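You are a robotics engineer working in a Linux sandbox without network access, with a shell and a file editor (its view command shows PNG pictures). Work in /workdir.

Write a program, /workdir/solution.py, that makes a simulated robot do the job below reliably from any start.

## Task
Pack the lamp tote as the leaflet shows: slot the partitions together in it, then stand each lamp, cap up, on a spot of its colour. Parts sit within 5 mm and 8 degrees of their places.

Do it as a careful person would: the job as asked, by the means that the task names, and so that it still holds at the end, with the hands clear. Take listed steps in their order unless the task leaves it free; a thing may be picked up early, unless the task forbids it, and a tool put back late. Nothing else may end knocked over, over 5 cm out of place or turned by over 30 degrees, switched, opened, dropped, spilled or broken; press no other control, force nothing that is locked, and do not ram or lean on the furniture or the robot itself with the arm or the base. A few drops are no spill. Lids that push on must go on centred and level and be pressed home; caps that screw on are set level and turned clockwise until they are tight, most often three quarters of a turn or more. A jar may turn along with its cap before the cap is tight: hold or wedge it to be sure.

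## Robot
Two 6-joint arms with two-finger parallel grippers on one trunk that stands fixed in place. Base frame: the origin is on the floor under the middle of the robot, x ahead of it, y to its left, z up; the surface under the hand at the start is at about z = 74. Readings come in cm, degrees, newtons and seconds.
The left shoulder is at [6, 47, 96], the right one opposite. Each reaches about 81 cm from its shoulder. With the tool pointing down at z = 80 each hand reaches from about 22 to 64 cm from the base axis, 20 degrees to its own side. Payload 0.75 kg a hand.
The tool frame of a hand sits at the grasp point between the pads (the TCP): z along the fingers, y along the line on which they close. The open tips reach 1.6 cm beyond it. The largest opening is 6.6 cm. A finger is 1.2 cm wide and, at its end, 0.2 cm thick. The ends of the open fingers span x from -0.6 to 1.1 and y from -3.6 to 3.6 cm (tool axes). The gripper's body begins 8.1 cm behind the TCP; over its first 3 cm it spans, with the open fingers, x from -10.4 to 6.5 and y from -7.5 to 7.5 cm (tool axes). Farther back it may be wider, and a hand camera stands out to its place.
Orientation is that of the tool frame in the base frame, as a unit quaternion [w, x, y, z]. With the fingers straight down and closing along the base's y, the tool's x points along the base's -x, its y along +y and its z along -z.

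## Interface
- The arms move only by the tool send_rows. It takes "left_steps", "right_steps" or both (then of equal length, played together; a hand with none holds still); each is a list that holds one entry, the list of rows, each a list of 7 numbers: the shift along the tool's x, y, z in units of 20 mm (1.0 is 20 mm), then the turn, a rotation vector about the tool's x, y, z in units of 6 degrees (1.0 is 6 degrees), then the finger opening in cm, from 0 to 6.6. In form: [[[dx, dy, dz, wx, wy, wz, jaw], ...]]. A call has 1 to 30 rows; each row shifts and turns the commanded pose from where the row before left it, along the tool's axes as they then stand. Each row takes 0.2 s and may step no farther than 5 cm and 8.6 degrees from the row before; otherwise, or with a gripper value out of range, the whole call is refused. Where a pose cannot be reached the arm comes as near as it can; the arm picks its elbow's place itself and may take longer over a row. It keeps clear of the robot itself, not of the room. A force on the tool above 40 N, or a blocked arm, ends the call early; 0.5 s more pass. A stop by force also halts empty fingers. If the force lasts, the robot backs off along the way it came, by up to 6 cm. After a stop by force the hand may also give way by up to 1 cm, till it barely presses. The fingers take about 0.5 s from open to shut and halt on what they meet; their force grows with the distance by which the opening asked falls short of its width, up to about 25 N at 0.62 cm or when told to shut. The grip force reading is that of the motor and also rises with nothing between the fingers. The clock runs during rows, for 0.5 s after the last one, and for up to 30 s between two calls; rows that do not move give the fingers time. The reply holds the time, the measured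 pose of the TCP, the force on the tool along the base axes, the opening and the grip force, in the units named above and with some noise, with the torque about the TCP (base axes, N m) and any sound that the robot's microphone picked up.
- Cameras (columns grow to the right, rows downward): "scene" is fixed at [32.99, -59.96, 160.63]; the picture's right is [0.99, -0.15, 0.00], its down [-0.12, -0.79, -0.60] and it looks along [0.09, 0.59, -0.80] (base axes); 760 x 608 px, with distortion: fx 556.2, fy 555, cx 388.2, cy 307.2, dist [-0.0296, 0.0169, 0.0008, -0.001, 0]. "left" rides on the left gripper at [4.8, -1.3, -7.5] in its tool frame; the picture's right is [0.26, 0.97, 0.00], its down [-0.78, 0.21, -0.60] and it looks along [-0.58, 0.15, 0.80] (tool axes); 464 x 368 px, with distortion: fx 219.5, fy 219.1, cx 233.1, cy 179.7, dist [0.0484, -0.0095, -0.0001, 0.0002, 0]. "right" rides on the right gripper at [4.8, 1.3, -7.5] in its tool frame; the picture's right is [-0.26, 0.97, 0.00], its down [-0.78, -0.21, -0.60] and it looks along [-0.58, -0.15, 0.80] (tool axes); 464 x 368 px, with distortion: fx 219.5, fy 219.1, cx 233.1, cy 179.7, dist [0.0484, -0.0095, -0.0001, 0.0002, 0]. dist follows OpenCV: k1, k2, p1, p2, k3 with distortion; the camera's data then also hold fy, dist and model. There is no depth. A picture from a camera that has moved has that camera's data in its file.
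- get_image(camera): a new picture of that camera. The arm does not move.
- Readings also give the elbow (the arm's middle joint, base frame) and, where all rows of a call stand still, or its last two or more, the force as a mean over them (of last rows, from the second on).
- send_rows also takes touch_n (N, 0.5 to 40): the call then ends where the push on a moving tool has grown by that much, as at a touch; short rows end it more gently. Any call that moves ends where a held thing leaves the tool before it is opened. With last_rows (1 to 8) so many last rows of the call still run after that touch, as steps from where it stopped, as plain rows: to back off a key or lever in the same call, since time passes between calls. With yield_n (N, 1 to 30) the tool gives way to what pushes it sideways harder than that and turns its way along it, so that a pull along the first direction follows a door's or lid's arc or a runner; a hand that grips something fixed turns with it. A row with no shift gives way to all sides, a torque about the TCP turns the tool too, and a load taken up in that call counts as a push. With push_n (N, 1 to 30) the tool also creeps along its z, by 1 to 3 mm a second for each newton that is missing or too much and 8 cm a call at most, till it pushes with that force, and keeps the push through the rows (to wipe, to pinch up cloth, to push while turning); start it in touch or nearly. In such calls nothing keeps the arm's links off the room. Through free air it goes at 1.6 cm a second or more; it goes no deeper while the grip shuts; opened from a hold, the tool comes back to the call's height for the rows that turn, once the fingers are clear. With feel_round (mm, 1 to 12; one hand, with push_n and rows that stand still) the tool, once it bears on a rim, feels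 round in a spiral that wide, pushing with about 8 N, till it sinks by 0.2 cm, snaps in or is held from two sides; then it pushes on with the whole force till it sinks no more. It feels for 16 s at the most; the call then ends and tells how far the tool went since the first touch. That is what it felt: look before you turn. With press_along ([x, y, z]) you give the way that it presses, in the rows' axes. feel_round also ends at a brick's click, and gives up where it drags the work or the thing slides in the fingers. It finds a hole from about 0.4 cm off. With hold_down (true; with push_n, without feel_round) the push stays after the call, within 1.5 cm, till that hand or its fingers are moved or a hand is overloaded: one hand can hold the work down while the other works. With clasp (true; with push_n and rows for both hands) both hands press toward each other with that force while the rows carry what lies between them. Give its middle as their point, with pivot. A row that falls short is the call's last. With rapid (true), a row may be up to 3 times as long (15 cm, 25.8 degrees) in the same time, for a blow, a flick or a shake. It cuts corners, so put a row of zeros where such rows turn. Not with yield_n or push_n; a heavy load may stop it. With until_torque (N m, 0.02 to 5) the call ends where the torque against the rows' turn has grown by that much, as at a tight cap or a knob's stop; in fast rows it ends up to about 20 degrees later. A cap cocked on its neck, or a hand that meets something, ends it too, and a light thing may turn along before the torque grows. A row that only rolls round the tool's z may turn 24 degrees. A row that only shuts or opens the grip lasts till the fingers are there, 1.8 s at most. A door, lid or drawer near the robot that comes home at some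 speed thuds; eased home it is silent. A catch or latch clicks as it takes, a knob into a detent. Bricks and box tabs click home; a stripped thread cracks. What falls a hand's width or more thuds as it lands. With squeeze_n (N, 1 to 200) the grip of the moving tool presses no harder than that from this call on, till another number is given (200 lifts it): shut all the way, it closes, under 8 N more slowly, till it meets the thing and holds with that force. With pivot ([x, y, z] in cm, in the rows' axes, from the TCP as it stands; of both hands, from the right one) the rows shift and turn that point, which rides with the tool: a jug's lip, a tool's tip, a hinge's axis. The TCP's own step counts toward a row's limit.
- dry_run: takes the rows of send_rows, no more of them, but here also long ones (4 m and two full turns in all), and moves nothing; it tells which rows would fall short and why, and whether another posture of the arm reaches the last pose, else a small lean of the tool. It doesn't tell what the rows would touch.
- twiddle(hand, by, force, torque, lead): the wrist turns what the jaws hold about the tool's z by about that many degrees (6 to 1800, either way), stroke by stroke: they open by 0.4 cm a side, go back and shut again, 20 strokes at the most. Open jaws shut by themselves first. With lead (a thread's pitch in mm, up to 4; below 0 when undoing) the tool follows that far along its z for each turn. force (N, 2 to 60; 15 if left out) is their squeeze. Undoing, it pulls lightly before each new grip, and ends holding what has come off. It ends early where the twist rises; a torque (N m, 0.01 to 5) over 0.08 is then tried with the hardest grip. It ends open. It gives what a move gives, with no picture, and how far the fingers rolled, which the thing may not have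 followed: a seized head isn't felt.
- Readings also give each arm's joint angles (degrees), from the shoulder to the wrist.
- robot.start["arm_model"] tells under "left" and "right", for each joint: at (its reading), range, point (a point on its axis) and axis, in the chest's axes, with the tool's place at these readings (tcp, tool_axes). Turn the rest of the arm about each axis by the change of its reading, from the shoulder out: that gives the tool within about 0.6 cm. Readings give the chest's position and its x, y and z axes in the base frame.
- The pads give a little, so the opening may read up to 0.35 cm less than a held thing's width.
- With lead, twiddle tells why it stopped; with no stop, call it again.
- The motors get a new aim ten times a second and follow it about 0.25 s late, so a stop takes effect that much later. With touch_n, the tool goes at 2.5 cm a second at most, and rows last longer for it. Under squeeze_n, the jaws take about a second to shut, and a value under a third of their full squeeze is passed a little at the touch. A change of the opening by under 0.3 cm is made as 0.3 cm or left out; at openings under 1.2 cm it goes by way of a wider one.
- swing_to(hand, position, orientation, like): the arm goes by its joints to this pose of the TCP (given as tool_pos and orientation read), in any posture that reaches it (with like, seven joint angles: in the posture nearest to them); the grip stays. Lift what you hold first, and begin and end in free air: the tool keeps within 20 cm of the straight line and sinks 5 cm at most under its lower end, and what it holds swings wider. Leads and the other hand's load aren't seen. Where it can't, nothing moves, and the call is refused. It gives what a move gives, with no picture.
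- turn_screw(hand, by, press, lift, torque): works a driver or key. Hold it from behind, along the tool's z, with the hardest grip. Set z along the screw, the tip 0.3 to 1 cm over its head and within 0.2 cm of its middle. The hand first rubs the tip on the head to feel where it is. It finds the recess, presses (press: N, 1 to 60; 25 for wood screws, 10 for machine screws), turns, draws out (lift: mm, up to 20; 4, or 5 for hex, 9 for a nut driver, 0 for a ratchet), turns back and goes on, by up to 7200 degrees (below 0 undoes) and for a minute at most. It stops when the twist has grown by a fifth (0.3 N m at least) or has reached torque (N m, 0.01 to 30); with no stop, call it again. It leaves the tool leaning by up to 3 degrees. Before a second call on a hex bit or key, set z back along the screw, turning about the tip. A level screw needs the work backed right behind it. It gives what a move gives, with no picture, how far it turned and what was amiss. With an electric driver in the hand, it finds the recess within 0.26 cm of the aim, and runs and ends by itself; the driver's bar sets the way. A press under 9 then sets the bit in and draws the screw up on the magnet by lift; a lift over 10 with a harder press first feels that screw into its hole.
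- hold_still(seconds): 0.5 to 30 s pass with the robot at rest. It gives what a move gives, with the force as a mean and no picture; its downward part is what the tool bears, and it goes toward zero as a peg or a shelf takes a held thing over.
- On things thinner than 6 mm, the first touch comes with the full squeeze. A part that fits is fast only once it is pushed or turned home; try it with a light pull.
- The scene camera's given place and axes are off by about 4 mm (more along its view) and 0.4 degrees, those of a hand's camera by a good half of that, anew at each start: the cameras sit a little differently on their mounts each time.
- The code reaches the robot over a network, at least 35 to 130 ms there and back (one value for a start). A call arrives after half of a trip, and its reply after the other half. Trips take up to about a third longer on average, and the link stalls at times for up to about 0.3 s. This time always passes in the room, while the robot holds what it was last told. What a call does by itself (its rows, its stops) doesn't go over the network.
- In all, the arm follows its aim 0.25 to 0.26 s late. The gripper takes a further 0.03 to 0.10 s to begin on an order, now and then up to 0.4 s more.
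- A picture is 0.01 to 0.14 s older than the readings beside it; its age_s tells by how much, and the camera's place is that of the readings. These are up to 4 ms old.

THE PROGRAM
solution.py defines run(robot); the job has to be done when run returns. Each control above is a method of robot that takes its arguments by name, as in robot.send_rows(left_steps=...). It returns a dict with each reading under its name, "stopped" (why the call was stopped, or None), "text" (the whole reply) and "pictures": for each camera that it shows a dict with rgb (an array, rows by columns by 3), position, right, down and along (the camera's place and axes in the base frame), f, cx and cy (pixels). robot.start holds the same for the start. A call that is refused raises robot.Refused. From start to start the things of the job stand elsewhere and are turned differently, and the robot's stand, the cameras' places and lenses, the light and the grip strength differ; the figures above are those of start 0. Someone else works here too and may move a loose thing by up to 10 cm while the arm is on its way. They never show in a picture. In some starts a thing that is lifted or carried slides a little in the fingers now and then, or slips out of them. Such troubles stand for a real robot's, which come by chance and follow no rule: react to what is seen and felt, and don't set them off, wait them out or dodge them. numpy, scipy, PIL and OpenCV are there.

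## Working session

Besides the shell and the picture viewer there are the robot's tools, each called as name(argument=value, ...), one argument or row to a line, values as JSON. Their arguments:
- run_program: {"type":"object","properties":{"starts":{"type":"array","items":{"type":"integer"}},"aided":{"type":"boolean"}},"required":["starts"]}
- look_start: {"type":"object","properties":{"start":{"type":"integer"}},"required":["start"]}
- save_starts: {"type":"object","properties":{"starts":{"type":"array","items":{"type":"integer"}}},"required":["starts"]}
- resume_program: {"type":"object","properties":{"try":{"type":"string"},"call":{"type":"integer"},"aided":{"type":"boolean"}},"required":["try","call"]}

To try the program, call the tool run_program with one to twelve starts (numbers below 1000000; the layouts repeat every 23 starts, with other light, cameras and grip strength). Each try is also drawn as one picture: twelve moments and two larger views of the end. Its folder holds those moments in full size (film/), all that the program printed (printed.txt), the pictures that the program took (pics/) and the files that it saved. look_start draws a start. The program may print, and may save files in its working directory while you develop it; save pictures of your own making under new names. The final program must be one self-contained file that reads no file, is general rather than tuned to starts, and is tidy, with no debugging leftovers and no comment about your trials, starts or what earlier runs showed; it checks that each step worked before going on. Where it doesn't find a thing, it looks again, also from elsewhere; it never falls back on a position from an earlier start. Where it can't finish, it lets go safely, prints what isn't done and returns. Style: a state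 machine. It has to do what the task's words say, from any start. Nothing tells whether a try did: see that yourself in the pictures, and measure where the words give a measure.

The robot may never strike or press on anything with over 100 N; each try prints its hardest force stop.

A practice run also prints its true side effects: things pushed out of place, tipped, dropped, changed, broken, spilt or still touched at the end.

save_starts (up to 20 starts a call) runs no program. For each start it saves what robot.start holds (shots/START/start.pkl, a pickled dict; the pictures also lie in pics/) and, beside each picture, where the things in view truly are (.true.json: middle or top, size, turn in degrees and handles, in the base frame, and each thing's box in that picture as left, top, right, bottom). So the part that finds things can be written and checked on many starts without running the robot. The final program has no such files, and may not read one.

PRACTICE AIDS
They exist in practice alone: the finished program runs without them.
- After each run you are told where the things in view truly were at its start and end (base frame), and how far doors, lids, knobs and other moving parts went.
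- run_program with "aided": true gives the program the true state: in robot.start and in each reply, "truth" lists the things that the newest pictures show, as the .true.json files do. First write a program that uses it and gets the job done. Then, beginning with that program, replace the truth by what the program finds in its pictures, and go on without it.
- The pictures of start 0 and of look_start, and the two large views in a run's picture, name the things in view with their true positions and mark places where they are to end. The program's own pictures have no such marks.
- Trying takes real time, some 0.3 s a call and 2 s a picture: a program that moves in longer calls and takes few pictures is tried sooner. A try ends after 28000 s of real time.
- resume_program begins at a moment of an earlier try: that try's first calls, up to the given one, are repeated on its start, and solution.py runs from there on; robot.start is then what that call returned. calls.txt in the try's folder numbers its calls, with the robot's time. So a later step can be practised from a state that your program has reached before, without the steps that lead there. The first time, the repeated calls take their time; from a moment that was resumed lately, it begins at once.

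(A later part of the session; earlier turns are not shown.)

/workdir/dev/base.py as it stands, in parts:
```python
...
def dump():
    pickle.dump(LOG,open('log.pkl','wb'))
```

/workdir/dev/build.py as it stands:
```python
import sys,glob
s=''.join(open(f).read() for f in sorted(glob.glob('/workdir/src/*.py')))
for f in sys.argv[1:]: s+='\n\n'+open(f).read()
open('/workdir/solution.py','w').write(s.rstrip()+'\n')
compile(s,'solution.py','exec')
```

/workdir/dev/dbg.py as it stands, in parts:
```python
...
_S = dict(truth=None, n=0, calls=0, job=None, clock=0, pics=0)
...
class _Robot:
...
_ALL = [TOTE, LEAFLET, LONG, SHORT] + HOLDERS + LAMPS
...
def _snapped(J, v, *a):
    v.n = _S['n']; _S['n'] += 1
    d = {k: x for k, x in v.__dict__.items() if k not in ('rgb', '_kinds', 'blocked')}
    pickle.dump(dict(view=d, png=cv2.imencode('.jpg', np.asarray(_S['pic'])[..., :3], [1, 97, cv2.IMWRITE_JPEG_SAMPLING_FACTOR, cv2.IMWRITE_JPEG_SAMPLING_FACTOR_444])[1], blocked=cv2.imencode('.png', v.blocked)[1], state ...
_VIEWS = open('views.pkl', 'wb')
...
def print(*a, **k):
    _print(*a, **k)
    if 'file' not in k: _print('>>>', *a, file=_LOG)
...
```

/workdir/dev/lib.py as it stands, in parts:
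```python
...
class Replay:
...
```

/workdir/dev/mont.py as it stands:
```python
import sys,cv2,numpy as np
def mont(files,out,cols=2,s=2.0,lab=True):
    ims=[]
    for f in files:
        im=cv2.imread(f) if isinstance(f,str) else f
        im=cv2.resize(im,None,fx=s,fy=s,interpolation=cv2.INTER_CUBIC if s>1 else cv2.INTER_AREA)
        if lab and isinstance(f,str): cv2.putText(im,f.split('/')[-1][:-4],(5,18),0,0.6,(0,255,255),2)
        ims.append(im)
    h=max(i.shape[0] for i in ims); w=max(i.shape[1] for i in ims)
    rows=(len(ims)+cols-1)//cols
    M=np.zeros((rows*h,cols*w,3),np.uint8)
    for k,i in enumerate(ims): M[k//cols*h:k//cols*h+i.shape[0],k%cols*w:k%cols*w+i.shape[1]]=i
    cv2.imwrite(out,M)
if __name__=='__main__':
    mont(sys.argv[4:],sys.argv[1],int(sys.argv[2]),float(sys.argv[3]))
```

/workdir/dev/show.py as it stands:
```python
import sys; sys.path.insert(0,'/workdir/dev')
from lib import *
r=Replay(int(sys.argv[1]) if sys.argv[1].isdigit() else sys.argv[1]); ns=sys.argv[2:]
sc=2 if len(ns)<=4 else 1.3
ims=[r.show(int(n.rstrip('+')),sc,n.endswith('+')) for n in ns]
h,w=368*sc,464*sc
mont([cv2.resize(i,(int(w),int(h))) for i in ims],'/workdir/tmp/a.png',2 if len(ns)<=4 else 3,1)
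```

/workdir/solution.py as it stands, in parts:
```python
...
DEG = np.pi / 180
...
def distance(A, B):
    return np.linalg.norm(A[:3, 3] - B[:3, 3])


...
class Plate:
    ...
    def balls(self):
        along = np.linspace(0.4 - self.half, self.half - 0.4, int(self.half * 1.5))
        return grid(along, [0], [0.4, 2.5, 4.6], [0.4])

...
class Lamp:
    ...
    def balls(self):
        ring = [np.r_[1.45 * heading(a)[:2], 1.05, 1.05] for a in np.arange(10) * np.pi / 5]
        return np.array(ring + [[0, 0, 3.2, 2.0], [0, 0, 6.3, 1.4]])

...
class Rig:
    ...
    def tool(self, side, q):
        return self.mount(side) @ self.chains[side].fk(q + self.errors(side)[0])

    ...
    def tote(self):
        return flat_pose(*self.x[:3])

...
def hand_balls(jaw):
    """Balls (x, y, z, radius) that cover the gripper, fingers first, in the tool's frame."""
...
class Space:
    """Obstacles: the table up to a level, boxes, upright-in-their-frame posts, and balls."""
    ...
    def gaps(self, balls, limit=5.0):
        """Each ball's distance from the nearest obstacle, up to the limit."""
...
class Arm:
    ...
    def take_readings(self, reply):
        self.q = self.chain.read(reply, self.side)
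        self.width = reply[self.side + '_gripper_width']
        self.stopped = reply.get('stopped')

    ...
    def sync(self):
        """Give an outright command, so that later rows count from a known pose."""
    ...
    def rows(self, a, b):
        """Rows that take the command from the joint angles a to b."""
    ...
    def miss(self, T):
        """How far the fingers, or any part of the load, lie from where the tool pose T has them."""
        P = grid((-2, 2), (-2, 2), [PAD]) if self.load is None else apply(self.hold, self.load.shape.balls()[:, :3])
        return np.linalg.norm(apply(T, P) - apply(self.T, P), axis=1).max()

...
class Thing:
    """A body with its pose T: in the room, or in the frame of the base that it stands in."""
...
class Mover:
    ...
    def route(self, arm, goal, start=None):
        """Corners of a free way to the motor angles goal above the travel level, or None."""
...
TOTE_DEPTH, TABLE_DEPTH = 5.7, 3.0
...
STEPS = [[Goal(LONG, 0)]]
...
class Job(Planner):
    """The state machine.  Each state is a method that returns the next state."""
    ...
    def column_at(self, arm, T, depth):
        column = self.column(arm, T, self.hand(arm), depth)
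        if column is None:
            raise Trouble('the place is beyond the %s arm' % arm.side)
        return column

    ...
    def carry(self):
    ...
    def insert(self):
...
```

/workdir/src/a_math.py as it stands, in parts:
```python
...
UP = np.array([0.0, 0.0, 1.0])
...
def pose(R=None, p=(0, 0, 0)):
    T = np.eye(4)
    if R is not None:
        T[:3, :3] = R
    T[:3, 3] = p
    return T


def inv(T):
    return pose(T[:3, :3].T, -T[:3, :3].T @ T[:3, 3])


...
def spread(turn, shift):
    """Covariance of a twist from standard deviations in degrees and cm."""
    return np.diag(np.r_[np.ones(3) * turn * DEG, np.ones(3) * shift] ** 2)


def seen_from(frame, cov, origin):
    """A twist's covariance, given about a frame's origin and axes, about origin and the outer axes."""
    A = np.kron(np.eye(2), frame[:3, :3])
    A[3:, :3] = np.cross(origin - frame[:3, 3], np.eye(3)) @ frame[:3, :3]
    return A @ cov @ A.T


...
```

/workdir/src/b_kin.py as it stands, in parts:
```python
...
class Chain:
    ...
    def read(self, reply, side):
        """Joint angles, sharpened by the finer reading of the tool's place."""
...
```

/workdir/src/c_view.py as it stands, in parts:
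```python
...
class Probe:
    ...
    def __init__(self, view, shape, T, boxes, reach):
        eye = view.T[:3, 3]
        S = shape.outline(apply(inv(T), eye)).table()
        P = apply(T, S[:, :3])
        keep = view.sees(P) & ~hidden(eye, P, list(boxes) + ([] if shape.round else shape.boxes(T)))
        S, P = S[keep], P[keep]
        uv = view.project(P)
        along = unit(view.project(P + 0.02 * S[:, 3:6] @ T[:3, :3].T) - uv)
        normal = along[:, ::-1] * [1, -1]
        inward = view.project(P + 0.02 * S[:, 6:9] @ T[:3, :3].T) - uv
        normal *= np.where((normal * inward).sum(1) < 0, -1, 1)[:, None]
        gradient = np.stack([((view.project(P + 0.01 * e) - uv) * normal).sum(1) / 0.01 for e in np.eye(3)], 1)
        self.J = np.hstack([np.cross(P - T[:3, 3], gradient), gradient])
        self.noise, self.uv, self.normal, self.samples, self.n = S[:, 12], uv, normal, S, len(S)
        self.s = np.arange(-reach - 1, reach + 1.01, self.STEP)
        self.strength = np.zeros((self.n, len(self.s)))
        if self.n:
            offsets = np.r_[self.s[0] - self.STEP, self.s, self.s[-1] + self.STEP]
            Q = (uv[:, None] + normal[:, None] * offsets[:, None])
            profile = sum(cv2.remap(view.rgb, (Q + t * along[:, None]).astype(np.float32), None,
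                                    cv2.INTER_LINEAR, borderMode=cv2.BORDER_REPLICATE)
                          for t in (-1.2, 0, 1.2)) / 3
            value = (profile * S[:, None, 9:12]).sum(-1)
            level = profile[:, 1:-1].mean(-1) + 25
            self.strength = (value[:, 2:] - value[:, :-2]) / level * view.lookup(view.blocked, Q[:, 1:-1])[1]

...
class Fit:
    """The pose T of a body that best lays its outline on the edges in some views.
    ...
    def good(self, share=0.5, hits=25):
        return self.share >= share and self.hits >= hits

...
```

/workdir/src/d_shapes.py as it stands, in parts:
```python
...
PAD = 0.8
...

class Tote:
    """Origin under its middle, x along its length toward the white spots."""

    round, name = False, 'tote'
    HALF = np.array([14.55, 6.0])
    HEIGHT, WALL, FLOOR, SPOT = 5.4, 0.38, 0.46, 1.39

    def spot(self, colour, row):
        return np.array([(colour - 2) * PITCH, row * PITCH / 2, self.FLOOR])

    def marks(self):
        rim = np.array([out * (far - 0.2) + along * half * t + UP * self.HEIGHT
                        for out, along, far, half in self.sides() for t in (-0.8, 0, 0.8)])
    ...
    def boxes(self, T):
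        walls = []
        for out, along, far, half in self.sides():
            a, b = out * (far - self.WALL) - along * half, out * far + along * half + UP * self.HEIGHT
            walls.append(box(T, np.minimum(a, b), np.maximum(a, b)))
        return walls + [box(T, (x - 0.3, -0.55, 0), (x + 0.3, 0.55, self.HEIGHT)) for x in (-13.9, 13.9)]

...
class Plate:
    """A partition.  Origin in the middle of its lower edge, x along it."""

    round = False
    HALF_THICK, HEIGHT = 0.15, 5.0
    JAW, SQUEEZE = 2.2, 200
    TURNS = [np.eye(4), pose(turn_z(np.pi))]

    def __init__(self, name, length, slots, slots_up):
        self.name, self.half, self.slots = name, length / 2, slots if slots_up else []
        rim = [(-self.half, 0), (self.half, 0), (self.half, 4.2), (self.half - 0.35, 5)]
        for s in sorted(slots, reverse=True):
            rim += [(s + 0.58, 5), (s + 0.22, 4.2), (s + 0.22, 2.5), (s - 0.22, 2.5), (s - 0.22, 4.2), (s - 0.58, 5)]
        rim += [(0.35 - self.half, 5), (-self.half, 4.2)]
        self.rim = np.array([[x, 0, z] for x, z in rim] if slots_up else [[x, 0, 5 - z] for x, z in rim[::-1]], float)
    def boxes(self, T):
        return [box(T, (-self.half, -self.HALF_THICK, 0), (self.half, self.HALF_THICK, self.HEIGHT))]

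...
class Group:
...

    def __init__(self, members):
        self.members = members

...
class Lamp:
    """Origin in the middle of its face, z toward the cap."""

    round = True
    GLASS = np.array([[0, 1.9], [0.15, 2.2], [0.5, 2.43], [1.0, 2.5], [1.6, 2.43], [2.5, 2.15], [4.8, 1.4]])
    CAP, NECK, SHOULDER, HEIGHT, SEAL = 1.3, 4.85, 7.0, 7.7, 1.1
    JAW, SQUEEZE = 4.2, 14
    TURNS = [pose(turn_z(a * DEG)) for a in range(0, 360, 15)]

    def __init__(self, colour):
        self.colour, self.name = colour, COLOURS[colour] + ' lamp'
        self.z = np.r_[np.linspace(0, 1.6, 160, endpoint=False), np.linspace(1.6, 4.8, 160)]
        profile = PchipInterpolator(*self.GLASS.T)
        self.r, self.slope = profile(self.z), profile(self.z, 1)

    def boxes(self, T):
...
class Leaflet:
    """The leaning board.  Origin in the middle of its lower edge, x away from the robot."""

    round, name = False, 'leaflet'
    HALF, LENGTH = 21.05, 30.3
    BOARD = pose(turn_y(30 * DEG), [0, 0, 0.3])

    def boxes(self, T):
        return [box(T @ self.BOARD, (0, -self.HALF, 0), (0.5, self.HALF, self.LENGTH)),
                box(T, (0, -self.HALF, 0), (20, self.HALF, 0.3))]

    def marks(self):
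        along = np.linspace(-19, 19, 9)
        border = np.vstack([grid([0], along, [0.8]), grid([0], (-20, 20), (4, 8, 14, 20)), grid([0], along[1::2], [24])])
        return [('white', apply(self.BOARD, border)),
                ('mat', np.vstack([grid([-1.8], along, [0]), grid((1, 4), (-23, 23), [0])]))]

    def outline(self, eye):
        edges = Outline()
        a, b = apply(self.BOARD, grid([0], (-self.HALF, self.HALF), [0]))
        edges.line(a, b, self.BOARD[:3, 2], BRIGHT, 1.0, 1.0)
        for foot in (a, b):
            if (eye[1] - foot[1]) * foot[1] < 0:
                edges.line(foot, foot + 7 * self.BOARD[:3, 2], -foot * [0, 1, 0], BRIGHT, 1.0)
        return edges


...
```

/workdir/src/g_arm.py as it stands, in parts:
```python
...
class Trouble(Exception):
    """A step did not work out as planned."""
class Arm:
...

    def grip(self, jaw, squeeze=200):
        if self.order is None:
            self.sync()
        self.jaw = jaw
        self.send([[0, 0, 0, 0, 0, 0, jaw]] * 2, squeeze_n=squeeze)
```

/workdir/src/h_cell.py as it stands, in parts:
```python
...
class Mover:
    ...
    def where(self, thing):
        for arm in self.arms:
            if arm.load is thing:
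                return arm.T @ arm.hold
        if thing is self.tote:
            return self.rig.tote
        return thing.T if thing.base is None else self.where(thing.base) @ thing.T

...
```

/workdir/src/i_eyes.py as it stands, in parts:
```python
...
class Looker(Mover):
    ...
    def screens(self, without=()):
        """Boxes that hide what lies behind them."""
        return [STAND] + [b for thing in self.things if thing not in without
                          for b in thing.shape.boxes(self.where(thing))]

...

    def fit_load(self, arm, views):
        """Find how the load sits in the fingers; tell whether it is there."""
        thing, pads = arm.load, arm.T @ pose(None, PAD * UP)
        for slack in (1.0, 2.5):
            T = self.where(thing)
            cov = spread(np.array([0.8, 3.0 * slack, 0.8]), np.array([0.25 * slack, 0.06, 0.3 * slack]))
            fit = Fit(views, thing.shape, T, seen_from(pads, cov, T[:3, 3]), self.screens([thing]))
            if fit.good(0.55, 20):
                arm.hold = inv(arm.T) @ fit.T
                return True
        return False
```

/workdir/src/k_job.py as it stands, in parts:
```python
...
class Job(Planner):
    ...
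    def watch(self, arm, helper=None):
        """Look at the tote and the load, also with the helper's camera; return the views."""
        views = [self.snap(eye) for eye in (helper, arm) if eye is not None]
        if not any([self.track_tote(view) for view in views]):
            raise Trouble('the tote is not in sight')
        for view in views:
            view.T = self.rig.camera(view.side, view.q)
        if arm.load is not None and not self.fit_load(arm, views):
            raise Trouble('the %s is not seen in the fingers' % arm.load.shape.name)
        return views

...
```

View /workdir/tmp/a.png

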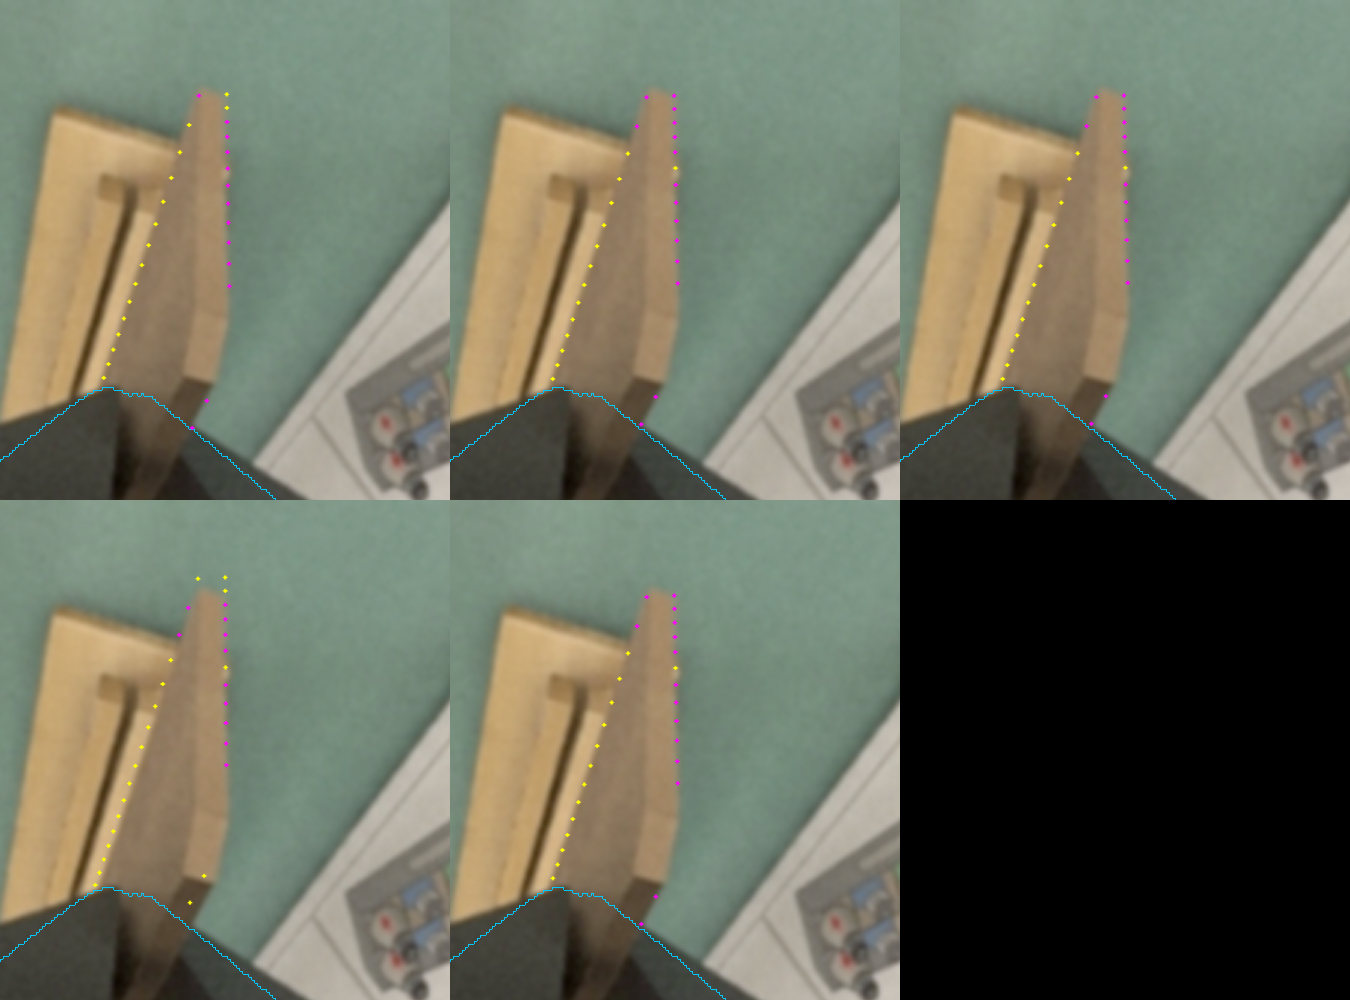

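```bash
cd /workdir; python - <<'E'
import re
s=open('src/c_view.py').read()
s=s.replace("list(boxes) + ([] if shape.round else shape.boxes(T)))","list(boxes) + (shape.boxes(T) if shape.hides_itself else []))")
open('src/c_view.py','w').write(s)
s=open('src/d_shapes.py').read()
s=s.replace('''class Tote:''','''class Shape:
    """What all bodies offer: boxes that cover them, marks of colour, and an outline as seen from an eye."""

    round, hides_itself = False, True


class Tote(Shape):''')
s=s.replace("    round, name = False, 'tote'\n","    name = 'tote'\n").replace("    round, name = False, 'leaflet'\n","    name = 'leaflet'\n")
for c in ('Plate','Holder','Group','Lamp','Leaflet'): s=s.replace('class %s:'%c,'class %s(Shape):'%c)
s=s.replace("    round = False\n    HALF_THICK","    hides_itself = False\n    HALF_THICK")
s=s.replace("    round = False\n    BASE","    BASE").replace('''    round = False

    def __init__(self, members)''','''    def __init__(self, members)''').replace("    round = True\n","    round, hides_itself = True, False\n")
s=s.replace("    JAW, SQUEEZE = 2.2, 200\n","    JAW, SQUEEZE, HELD = 2.2, 200, (0.1, 0.6)\n").replace("    JAW, SQUEEZE = 4.2, 14\n","    JAW, SQUEEZE, HELD = 4.2, 14, (1.9, 3.0)\n")
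open('src/d_shapes.py','w').write(s)
s=open('src/i_eyes.py').read()
a=s.index('    def fit_load')
s=s[:a]+'''    def fit_load(self, arm, views):
        """Find how the load sits in the fingers; tell whether the views showed it well enough."""
        arm.check_load()
        T, pads = self.where(arm.load), arm.T @ pose(None, PAD * UP)
        fits = []
        for slack in (1.0, 3.0):
            cov = spread(np.array([0.8, 2.5 * slack, 0.8]), np.array([0.2 * slack, 0.06, 0.25 * slack]))
            fits.append(Fit(views, arm.load.shape, T, seen_from(pads, cov, T[:3, 3]), self.screens([arm.load])))
            if fits[0].good(0.75, 30):
                break
        fit = fits[-1] if fits[-1].hits > 1.15 * fits[0].hits + 3 else fits[0]
        if fit.good(0.5, 24):
            arm.hold = inv(arm.T) @ fit.T
        return fit.good(0.5, 24)


'''
open('src/i_eyes.py','w').write(s)
s=open('src/g_arm.py').read()
s=s.replace('''    def grip(self, jaw''','''    def holds(self):
        return self.load is not None and self.load.shape.HELD[0] < self.width < self.load.shape.HELD[1]

    def check_load(self):
        if not self.holds():
            raise Trouble('the %s is not in the fingers' % self.load.shape.name)

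    def grip(self, jaw''')
open('src/g_arm.py','w').write(s)
s=open('src/k_job.py').read()
s=re.sub(r"if not (self\.fit_load\(.*\)):\n +raise Trouble\(.*\)\n",r"\1\n",s)
s=s.replace('''        if arm.load is not None and not self.fit_load(arm, views):
            raise Trouble('the %s is not seen in the fingers' % arm.load.shape.name)
''','''        if arm.load is not None:
            self.fit_load(arm, views)
''')
open('src/k_job.py','w').write(s)
E
grep -n fit_load src/k_job.py; python dev/build.py dev/dbg.py
```

```text
131:            self.fit_load(arm, views)
263:        self.fit_load(arm, [self.snap(arm)])
286:        self.fit_load(arm, [view])
304:        self.fit_load(giver, [self.snap(giver), self.snap(taker)])
318:        self.fit_load(taker, [self.snap(giver), self.snap(taker)])
```

run_program(
  starts=[0],
  aided=true,
)

```text
start 0: the program ran to its end; ended at 234 s after 119 calls; force stops 0; side effects: lt short3 is still touched; picture: runs/009_start0/film.png
truly, at the start (base frame, cm): grey lamp tote middle [44.1, 0.8, 76.7], turned -87.0 degrees; long partition middle [59.1, -1.5, 77.3], turned -82.0 degrees; short partition middle [58.4, -21.7, 77.3], turned -1.0 degrees; short partition middle [58.3, -25.7, 77.3], turned -1.0 degrees; short partition middle [58.1, -29.7, 77.3], turned -1.0 degrees; short partition middle [58.0, -33.7, 77.3], turned -1.0 degrees; red reflector lamp middle [63.9, 23.2, 77.8], turned -118.0 degrees; red reflector lamp middle [39.2, -37.5, 77.8], turned 31.0 degrees; yellow reflector lamp middle [32.3, 32.7, 77.8], turned -89.0 degrees; yellow reflector lamp middle [57.2, 32.2, 77.8], turned 77.0 degrees; green reflector lamp middle [40.8, -22.6, 77.8], turned -12.0 degrees; green reflector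 lamp middle [48.8, 24.9, 77.8], turned -42.0 degrees; blue reflector lamp middle [30.7, 25.2, 77.8], turned 18.0 degrees; blue reflector lamp middle [28.8, -17.8, 77.8], turned 33.0 degrees; white reflector lamp middle [40.1, 44.1, 77.8], turned 73.0 degrees; white reflector lamp middle [30.5, 9.3, 77.8], turned -66.0 degrees
truly, at the end (base frame, cm): grey lamp tote middle [46.1, 0.1, 76.7], turned -86.0 degrees; long partition middle [46.1, 0.2, 76.9], turned -86.0 degrees; short partition middle [58.3, -21.7, 77.3], turned -1.0 degrees; short partition middle [58.2, -25.7, 77.3], turned -1.0 degrees; short partition middle [40.3, -54.7, 99.7], turned -1.0 degrees; short partition middle [58.1, -33.7, 77.3], turned -1.0 degrees; red reflector lamp middle [63.9, 23.2, 77.8], turned -118.0 degrees; red reflector lamp middle [39.2, -37.5, 77.8], turned 31.0 degrees; yellow reflector lamp middle [32.3, 32.7, 77.8], turned -89.0 degrees; yellow reflector lamp middle [57.2, 32.2, 77.8], turned 77.0 degrees; green reflector lamp middle [40.8, -22.6, 77.8], turned -12.0 degrees; green reflector lamp middle [48.8, 24.9, 77.8], turned -42.0 degrees; blue reflector lamp middle [30.7, 25.2, 77.8], turned 18.0 degrees; blue reflector lamp middle [28.8, -17.8, 77.8], turned 33.0 degrees; white reflector lamp middle [40.1, 44.1, 77.8], turned 73.0 degrees; white reflector lamp middle [30.5, 9.3, 77.8], turned -66.0 degrees
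Trouble in insert: the short partition does not go in
Not done: short partition, short partition, short partition, short partition, red lamp, red lamp, yellow lamp, yellow lamp, green lamp, green lamp, blue lamp, blue lamp, white lamp, white lamp
calls 119 pics 39 clock 233.6 cpu 12
```

```bash
cd /workdir; sed -n '/^CHOOSE/,/^FINISH/p' runs/009_start0/log.txt | cut -c1-200; cat runs/009_start0/printed.txt | tail -5
```

```text
CHOOSE t=134 call=52 cpu=7
FETCH t=134 call=52 cpu=8 long partition [59.11 -0.71 74.8 ] left x -10.2 z 3.5 tilt 20 flip 0 cost 0.47 goal [0. 0.]
   v21 left tote True 95/104 [ 0.03 -0.05  0.08  0.1  -0.11  0.  ] jumps 0 est-true [-0.14  0.49  0.  ] dyaw 0.8 tilt 0.0/0
   v21 confirms ['leafle', 'wide h', 'narrow'] missing []
   settle 0.29 -> 0.12 in 5
   settle 0.24 -> 0.50 in 3
   grip left (0, 200) width 0.2 force 24.5
   v[22] load False 16/40 slid [ 0.  0.  0. -0. -0.  0.] w 0.2 est-true [ 0.04  0.72 -0.06] dyaw 1.0 tilt 0.1/1
CARRY t=156 call=67 cpu=9
INSERT t=156 call=67 cpu=9 left x 10.1 z 4.0 tilt 20 flip 1 cost 0.15
   v23 right tote True 227/257 [ 0.05 -0.03  0.03 -0.   -0.03 -0.01] jumps 0 est-true [-0.14  0.49  0.  ] dyaw 0.8 tilt 0.0/0
   v24 left tote True 170/182 [ 0.04 -0.01  0.    0.04  0.03  0.01] jumps 0 est-true [-0.14  0.49  0.  ] dyaw 0.8 tilt 0.0/0
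   v[23, 24] load True 92/122 slid [-0.21 -0.15  0.35 -0.03 -0.   -0.02] w 0.2 est-true [-0.13  0.45  0.02] dyaw 0.5 tilt 0.6/1
   settle 0.48 -> 0.15 in 6
   lower True off [-0.01  0.11  0.02  0.04 -0.05  0.02] F [-12.0, 10.2, 0.7]
   v25 right tote True 171/173 [ 0.05 -0.09  0.1  -0.   -0.02 -0.  ] jumps 0 est-true [-0.14  0.47  0.  ] dyaw 0.9 tilt 0.0/0
   v26 left tote True 155/165 [-0.01 -0.   -0.05  0.02  0.   -0.01] jumps 0 est-true [-0.13  0.48  0.  ] dyaw 0.9 tilt 0.0/0
   v[25, 26] load True 110/150 slid [ 0.04  0.11  0.11 -0.01 -0.01  0.02] w 0.2 est-true [-0.09  0.42 -0.05] dyaw 0.7 tilt 2.1/2
   lower True off [-0.12 -0.02 -0.16  0.11 -0.09  0.04] F [-11.4, 11.7, 1.4]
   lower True off [-0.27 -0.4   0.04  0.01 -0.09  0.03] F [2.6, -2.2, 5.4]
   v27 right tote True 170/173 [ 0.04 -0.07  0.03  0.   -0.09 -0.  ] jumps 0 est-true [-0.12  0.5   0.  ] dyaw 0.9 tilt 0.0/0
   v28 left tote True 147/160 [-0.03 -0.   -0.05 -0.   -0.01 -0.01] jumps 0 est-true [-0.12  0.5   0.  ] dyaw 0.9 tilt 0.0/0
   v[27, 28] load True 118/150 slid [ 0.04 -0.14  0.19  0.02  0.    0.02] w 0.2 est-true [-0.15  0.44 -0.05] dyaw 0.7 tilt 0.5/1
   lower True off [-0.21 -0.32 -0.08  0.05  0.02 -0.05] F [0.0, -0.5, 4.4]
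   lower True off [-0.29 -0.17 -0.07  0.02 -0.02  0.08] F [3.1, -2.9, 5.1]
   v29 right tote True 135/164 [-0.01  0.03  0.04 -0.02 -0.02 -0.01] jumps 0 est-true [-0.24  0.49  0.  ] dyaw 0.9 tilt 0.0/0
   v30 left tote True 109/118 [ 0.    0.01 -0.07  0.02 -0.02 -0.02] jumps 0 est-true [-0.22  0.47  0.  ] dyaw 0.8 tilt 0.0/0
   v[29, 30] load True 87/102 slid [ 0.1  -0.05  0.02 -0.07 -0.02 -0.17] w 0.2 est-true [-0.21  0.45  0.14] dyaw 0.7 tilt 0.3/1
   grip left (1.8000000000000003,) width 1.79 force 0.1
   v31 right tote True 135/166 [-0.    0.02  0.08 -0.02  0.   -0.01] jumps 0 est-true [-0.23  0.47  0.  ] dyaw 0.9 tilt 0.0/0
   v32 left tote True 244/259 [ 0.04 -0.01 -0.11  0.04  0.02  0.02] jumps 0 est-true [-0.21  0.49  0.  ] dyaw 0.8 tilt 0.0/0
   packed lo 0.12/0.8
CHOOSE t=183 call=93 cpu=10
FETCH t=183 call=93 cpu=11 short partition [ 58.41 -28.94  74.8 ] right x -2.4 z 3.5 tilt 20 flip 0 cost 0.04 goal [-2.85  0.  ]
   v33 right tote False 0/0
   v33 confirms ['wide h'] missing []
   settle 0.11 -> 0.11 in 0
   settle 0.11 -> 0.11 in 0
   grip right (0, 200) width 0.23 force 24.4
   v[34] load False 17/31 slid [ 0.  0.  0.  0. -0.  0.] w 0.23 est-true [ 0.1   0.74 -0.02] dyaw 0.7 tilt 0.2/0
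CARRY t=197 call=100 cpu=12
INSERT t=197 call=100 cpu=12 right x 2.5 z 3.4 tilt 20 flip 1 cost 0.31
   v35 left tote True 294/306 [-0.02  0.03 -0.02  0.01  0.01 -0.  ] jumps 0 est-true [-0.2   0.49  0.  ] dyaw 0.8 tilt 0.0/0
   v36 right tote True 187/188 [-0.   -0.01  0.07 -0.01 -0.05 -0.  ] jumps 0 est-true [-0.22  0.47  0.  ] dyaw 0.8 tilt 0.0/0
   v[35, 36] load True 38/38 slid [ 0.41  0.04 -0.22 -0.02 -0.03 -0.12] w 0.23 est-true [-0.25  0.59  0.  ] dyaw 1.7 tilt 1.0/1
   settle 6.19 -> 6.18 in 6
   lower True off [ 0.43 -0.15 -0.4  -4.23  4.89  0.17] F [-12.1, -20.1, 1.3]
   v37 left tote True 258/268 [-0.01  0.02 -0.    0.    0.    0.01] jumps 1 est-true [-0.16  0.4   0.  ] dyaw 0.5 tilt 0.0/0
   v38 right tote True 131/137 [ 0.03 -0.01  0.01 -0.02 -0.01  0.01] jumps 1 est-true [-0.17  0.4   0.  ] dyaw 0.5 tilt 0.0/0
   v[37, 38] load True 61/63 slid [ 0.03 -1.39 -0.04 -0.07 -0.02  0.06] w 0.23 est-true [-0.14  0.56 -0.03] dyaw 1.4 tilt 1.4/1
>>> Trouble in insert: the short partition does not go in
RECOVER t=216 call=114 cpu=12
FINISH t=216 call=114 cpu=12
Trouble in insert: the short partition does not go in
Not done: short partition, short partition, short partition, short partition, red lamp, red lamp, yellow lamp, yellow lamp, green lamp, green lamp, blue lamp, blue lamp, white lamp, white lamp
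calls 119 pics 39 clock 233.6 cpu 12
```

```bash
cd /workdir; python dev/show.py 9 35+ 36+ 37+ 38+; sed -n 98,119p runs/009_start0/calls.txt; ls runs/009_start0/film
```

```text
98 194.4 s send_rows
99 197.2 s send_rows
100 197.2 s get_image
101 201.7 s send_rows
102 204.3 s send_rows
103 204.3 s get_image
104 204.4 s get_image
105 207.5 s send_rows
106 208.4 s send_rows
107 209.4 s send_rows
108 210.3 s send_rows
109 211.3 s send_rows
110 212.2 s send_rows
111 213.2 s send_rows
112 216.3 s send_rows
113 216.4 s get_image
114 216.4 s get_image
115 218.0 s send_rows
116 220.3 s send_rows
117 225.3 s send_rows
118 231.9 s send_rows
119 233.6 s send_rows
00_0s.png
01_14s.png
02_32s.png
03_52s.png
04_74s.png
05_90s.png
06_111s.png
07_127s.png
08_151s.png
09_180s.png
10_202s.png
11_234s.png
```

View /workdir/tmp/a.png

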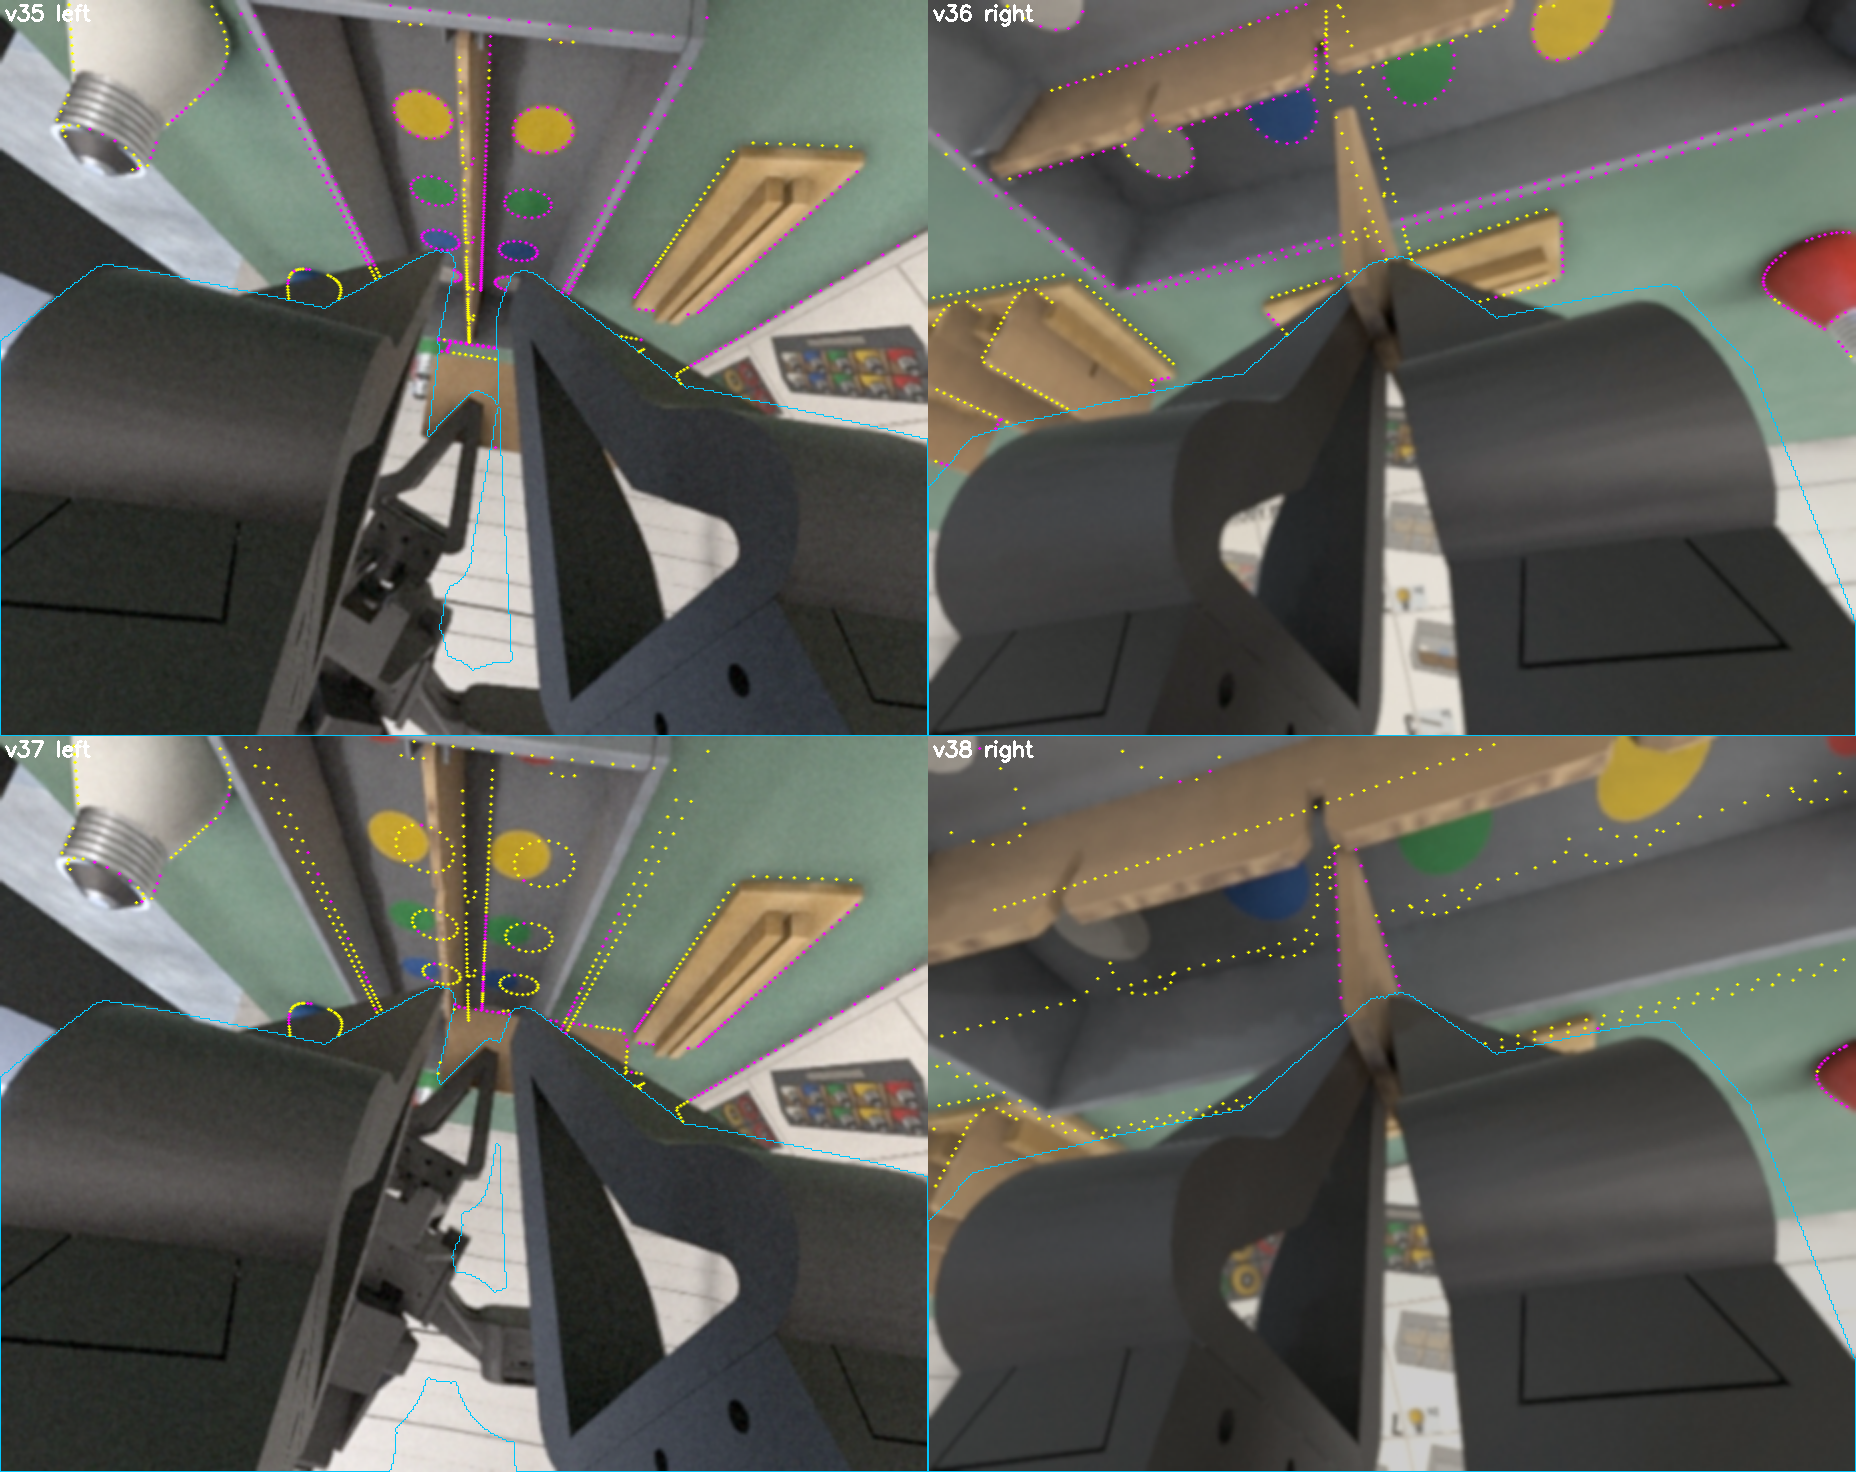

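View /workdir/runs/009_start0/film.png

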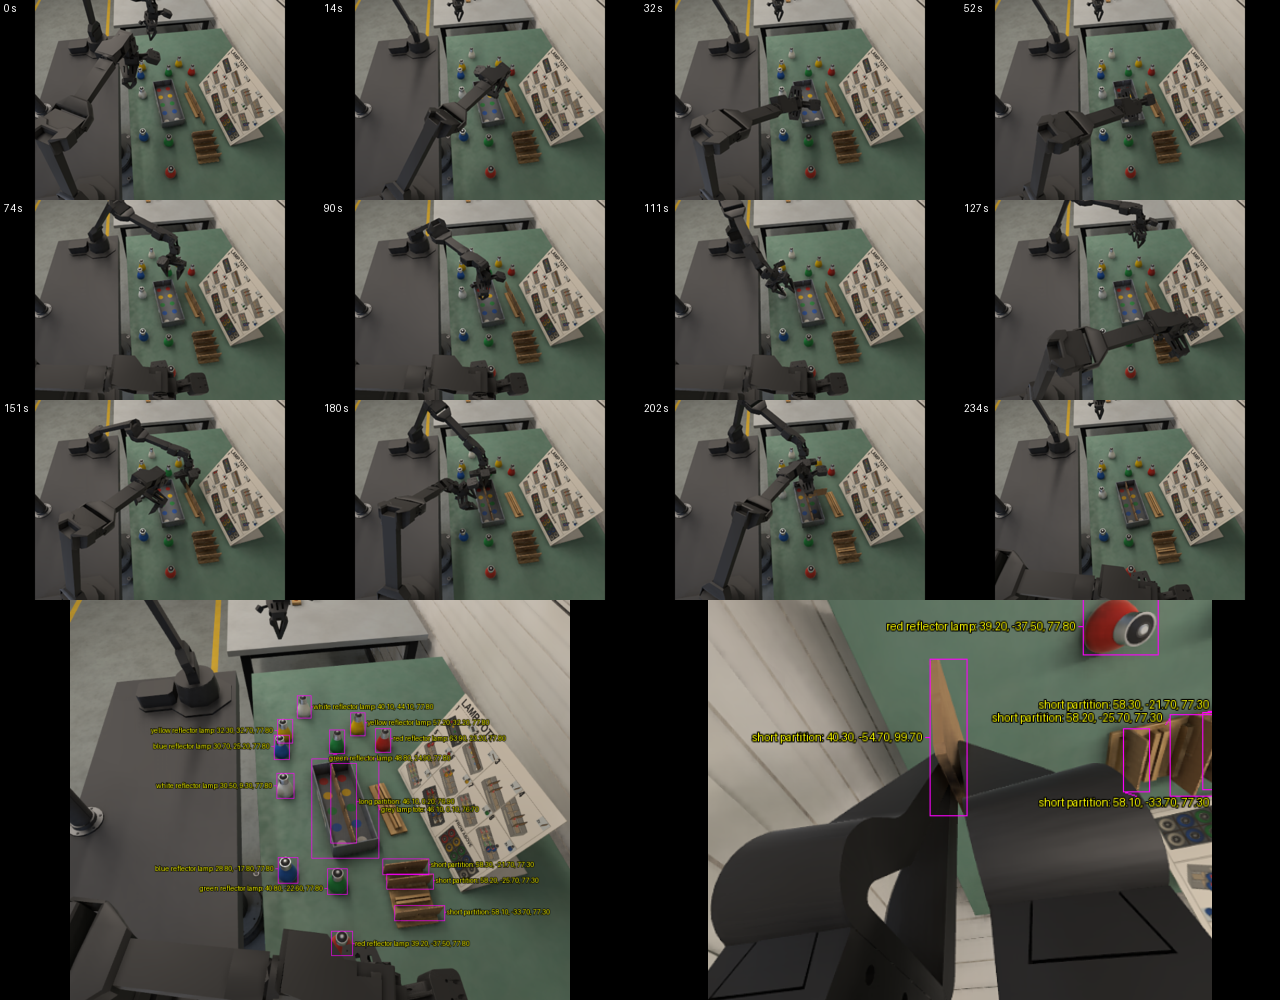

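```bash
cd /workdir; cat > dev/resume.py <<'E'
"""usage: resume.py RUN VIEW extra.py ; builds solution.py that restores the state saved at VIEW"""
import sys,base64,subprocess; sys.path.insert(0,'/workdir/dev')
from lib import *
r=Replay(int(sys.argv[1]) if sys.argv[1].isdigit() else sys.argv[1]); n=int(sys.argv[2])
st=dict(r.start); st['pictures']={k:dict(p,rgb=p['rgb'][:8,:8]) for k,p in st['pictures'].items()}; st.pop('truth',None)
blob=base64.b64encode(pickle.dumps((st,r.rec[n]['state']))).decode()
open('/workdir/tmp/res.py','w').write('''
import base64
def restore(robot):
    st0,st=pickle.loads(base64.b64decode(%r))
    pickle.dump(st0, open('start.pkl', 'wb'))
    R=_Robot(robot); R.start=st0; J=Job(R)
    J.rig.x,J.rig.P,J.mat,J.reach=st['x'].copy(),st['P'].copy(),st['mat'].copy(),st['reach']
    J.things=[J.tote if k==0 else Thing(_ALL[k],T,None,cov) for k,T,b,cov in st['things']]
    for t,(k,T,b,cov) in zip(J.things,st['things']): t.base=None if b is None else J.things[b]
    now=R.hold_still(seconds=0.5)
    for a,d in zip(J.arms,st['arms']):
        a.take_readings(now); a.jaw,a.hold=d['jaw'],d['hold']; a.load=None if d['load'] is None else J.things[d['load']]
        if a.load is not None: J.thing=a.load
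    return J
'''%blob)
subprocess.run(['python','/workdir/dev/build.py','/workdir/dev/dbg.py','/workdir/tmp/res.py']+sys.argv[3:])
print('call',r.rec[n].get('call'))
E
sed -i "s/state=_state(J), truth=_S\['truth'\])/state=_state(J), truth=_S['truth'], call=_S['calls'])/" dev/dbg.py
cat > tmp/p.py <<'E'
def run(robot):
    J=restore(robot); L,R=J.arms
    J.goal=STEPS[1][1]; J.carry()
    planned=J.rig.tote@J.goal.T@J.put.turn
    col=J.column_at(R,planned@inv(R.hold),TOTE_DEPTH)
    print('left',L.T[:3,3],L.q/DEG)
    corners=J.route(R,col[-1]); print(np.array(corners)/DEG)
    send=R.send
    def s2(rows,**k):
        print(robot.dry_run(right_steps=[rows[:30]])['text'])
        r=send(rows,**k); print(_S['reply']['text']); return r
    R.sync(); R.send=s2
    J.run(R,corners)
    print('miss',R.miss(J.rig.tool('right',col[-1])),(R.q-col[-1])/DEG)
    a,b=J.balls(L,L.q,hand_balls(L.width)),J.balls(R,R.q,hand_balls(R.width))
    print('gap',Space(0,balls=a).gaps(b,50).min(),distance(L.T,R.T))
E
python dev/resume.py 9 34 tmp/p.py
```

```text
call None
```

resume_program(
  try="009_start0",
  call=100,
)

```text
start 0: the program ran to its end; ended at 204 s after 4 calls; force stops 0; side effects: lt short3 is still touched; picture: runs/010_start0/film.png
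truly, at the start (base frame, cm): grey lamp tote middle [44.1, 0.8, 76.7], turned -87.0 degrees; long partition middle [59.1, -1.5, 77.3], turned -82.0 degrees; short partition middle [58.4, -21.7, 77.3], turned -1.0 degrees; short partition middle [58.3, -25.7, 77.3], turned -1.0 degrees; short partition middle [58.1, -29.7, 77.3], turned -1.0 degrees; short partition middle [58.0, -33.7, 77.3], turned -1.0 degrees; red reflector lamp middle [63.9, 23.2, 77.8], turned -118.0 degrees; red reflector lamp middle [39.2, -37.5, 77.8], turned 31.0 degrees; yellow reflector lamp middle [32.3, 32.7, 77.8], turned -89.0 degrees; yellow reflector lamp middle [57.2, 32.2, 77.8], turned 77.0 degrees; green reflector lamp middle [40.8, -22.6, 77.8], turned -12.0 degrees; green reflector lamp middle [48.8, 24.9, 77.8], turned -42.0 degrees; blue reflector lamp middle [30.7, 25.2, 77.8], turned 18.0 degrees; blue reflector lamp middle [28.8, -17.8, 77.8], turned 33.0 degrees; white reflector lamp middle [40.1, 44.1, 77.8], turned 73.0 degrees; white reflector lamp middle [30.5, 9.3, 77.8], turned -66.0 degrees
truly, at the end (base frame, cm): grey lamp tote middle [44.2, 0.7, 76.7], turned -87.0 degrees; long partition middle [44.2, 0.7, 76.9], turned -87.0 degrees; short partition middle [58.3, -21.7, 77.3], turned -1.0 degrees; short partition middle [58.2, -25.7, 77.3], turned -1.0 degrees; short partition middle [48.5, -1.0, 86.4], turned 2.0 degrees; short partition middle [58.1, -33.7, 77.3], turned -1.0 degrees; red reflector lamp middle [63.9, 23.2, 77.8], turned -118.0 degrees; red reflector lamp middle [39.2, -37.5, 77.8], turned 31.0 degrees; yellow reflector lamp middle [32.3, 32.7, 77.8], turned -89.0 degrees; yellow reflector lamp middle [57.2, 32.2, 77.8], turned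 77.0 degrees; green reflector lamp middle [40.8, -22.6, 77.8], turned -12.0 degrees; green reflector lamp middle [48.8, 24.9, 77.8], turned -42.0 degrees; blue reflector lamp middle [30.7, 25.2, 77.8], turned 18.0 degrees; blue reflector lamp middle [28.8, -17.8, 77.8], turned 33.0 degrees; white reflector lamp middle [40.1, 44.1, 77.8], turned 73.0 degrees; white reflector lamp middle [30.5, 9.3, 77.8], turned -66.0 degrees
left [43.48 11.39 85.95] [ 39.68  30.31  88.07  17.24  46.16 -61.69]
[[ 61.39  55.15  38.52 -21.28  76.99  58.14]]
right hand would fall short: row 19, 20, 21, 22, 23 (row 19: the arm would meet the other arm; short by 0.8 cm and 0.0 degrees; another posture of the arm reaches the last pose)
clock: 203.5
left_tool_pos: [43.58, 10.32, 86.08]
left_orientation: [0.154, 0.702, 0.689, -0.093]
left_contact_force: [3.1, -3.7, -4.0]
left_wrist_torque: [-0.1, -0.11, 0.04]
left_gripper_width: 1.79
left_finger_force: 0.1
left_joint angles: [39.7, 30.2, 0.0, 88.0, 17.2, 46.2, -61.7]
left_elbow: [21.61, 34.11, 118.9]
right_tool_pos: [45.88, -0.94, 88.16]
right_orientation: [0.191, -0.055, 0.98, -0.029]
right_contact_force: [-12.3, -20.3, -1.9]
right_wrist_torque: [0.28, -0.07, 0.17]
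right_gripper_width: 0.23
right_finger_force: 25.1
right_joint angles: [55.3, 51.1, 0.0, 45.7, -20.2, 73.0, 53.2]
right_elbow: [21.41, -24.7, 110.19]
right hand out of reach, approached as far as the arm can: row 19 (row 19: the arm would meet the other arm; short by 0.7 cm and 0.0 degrees)
right joints allow a turn about the tool's z of: [120.0, -220.0]
chest position: [-0.01, 0.0, 95.98]
chest axes: [[1.0, 0.0, 0.0], [0.0, 1.0, 0.0], [0.0, 0.0, 1.0]]
miss 6.2131126634881335 [-6.06 -4.04  7.16  1.06 -4.03 -4.97]
gap -1.4230162949478062 12.209244627303509
```

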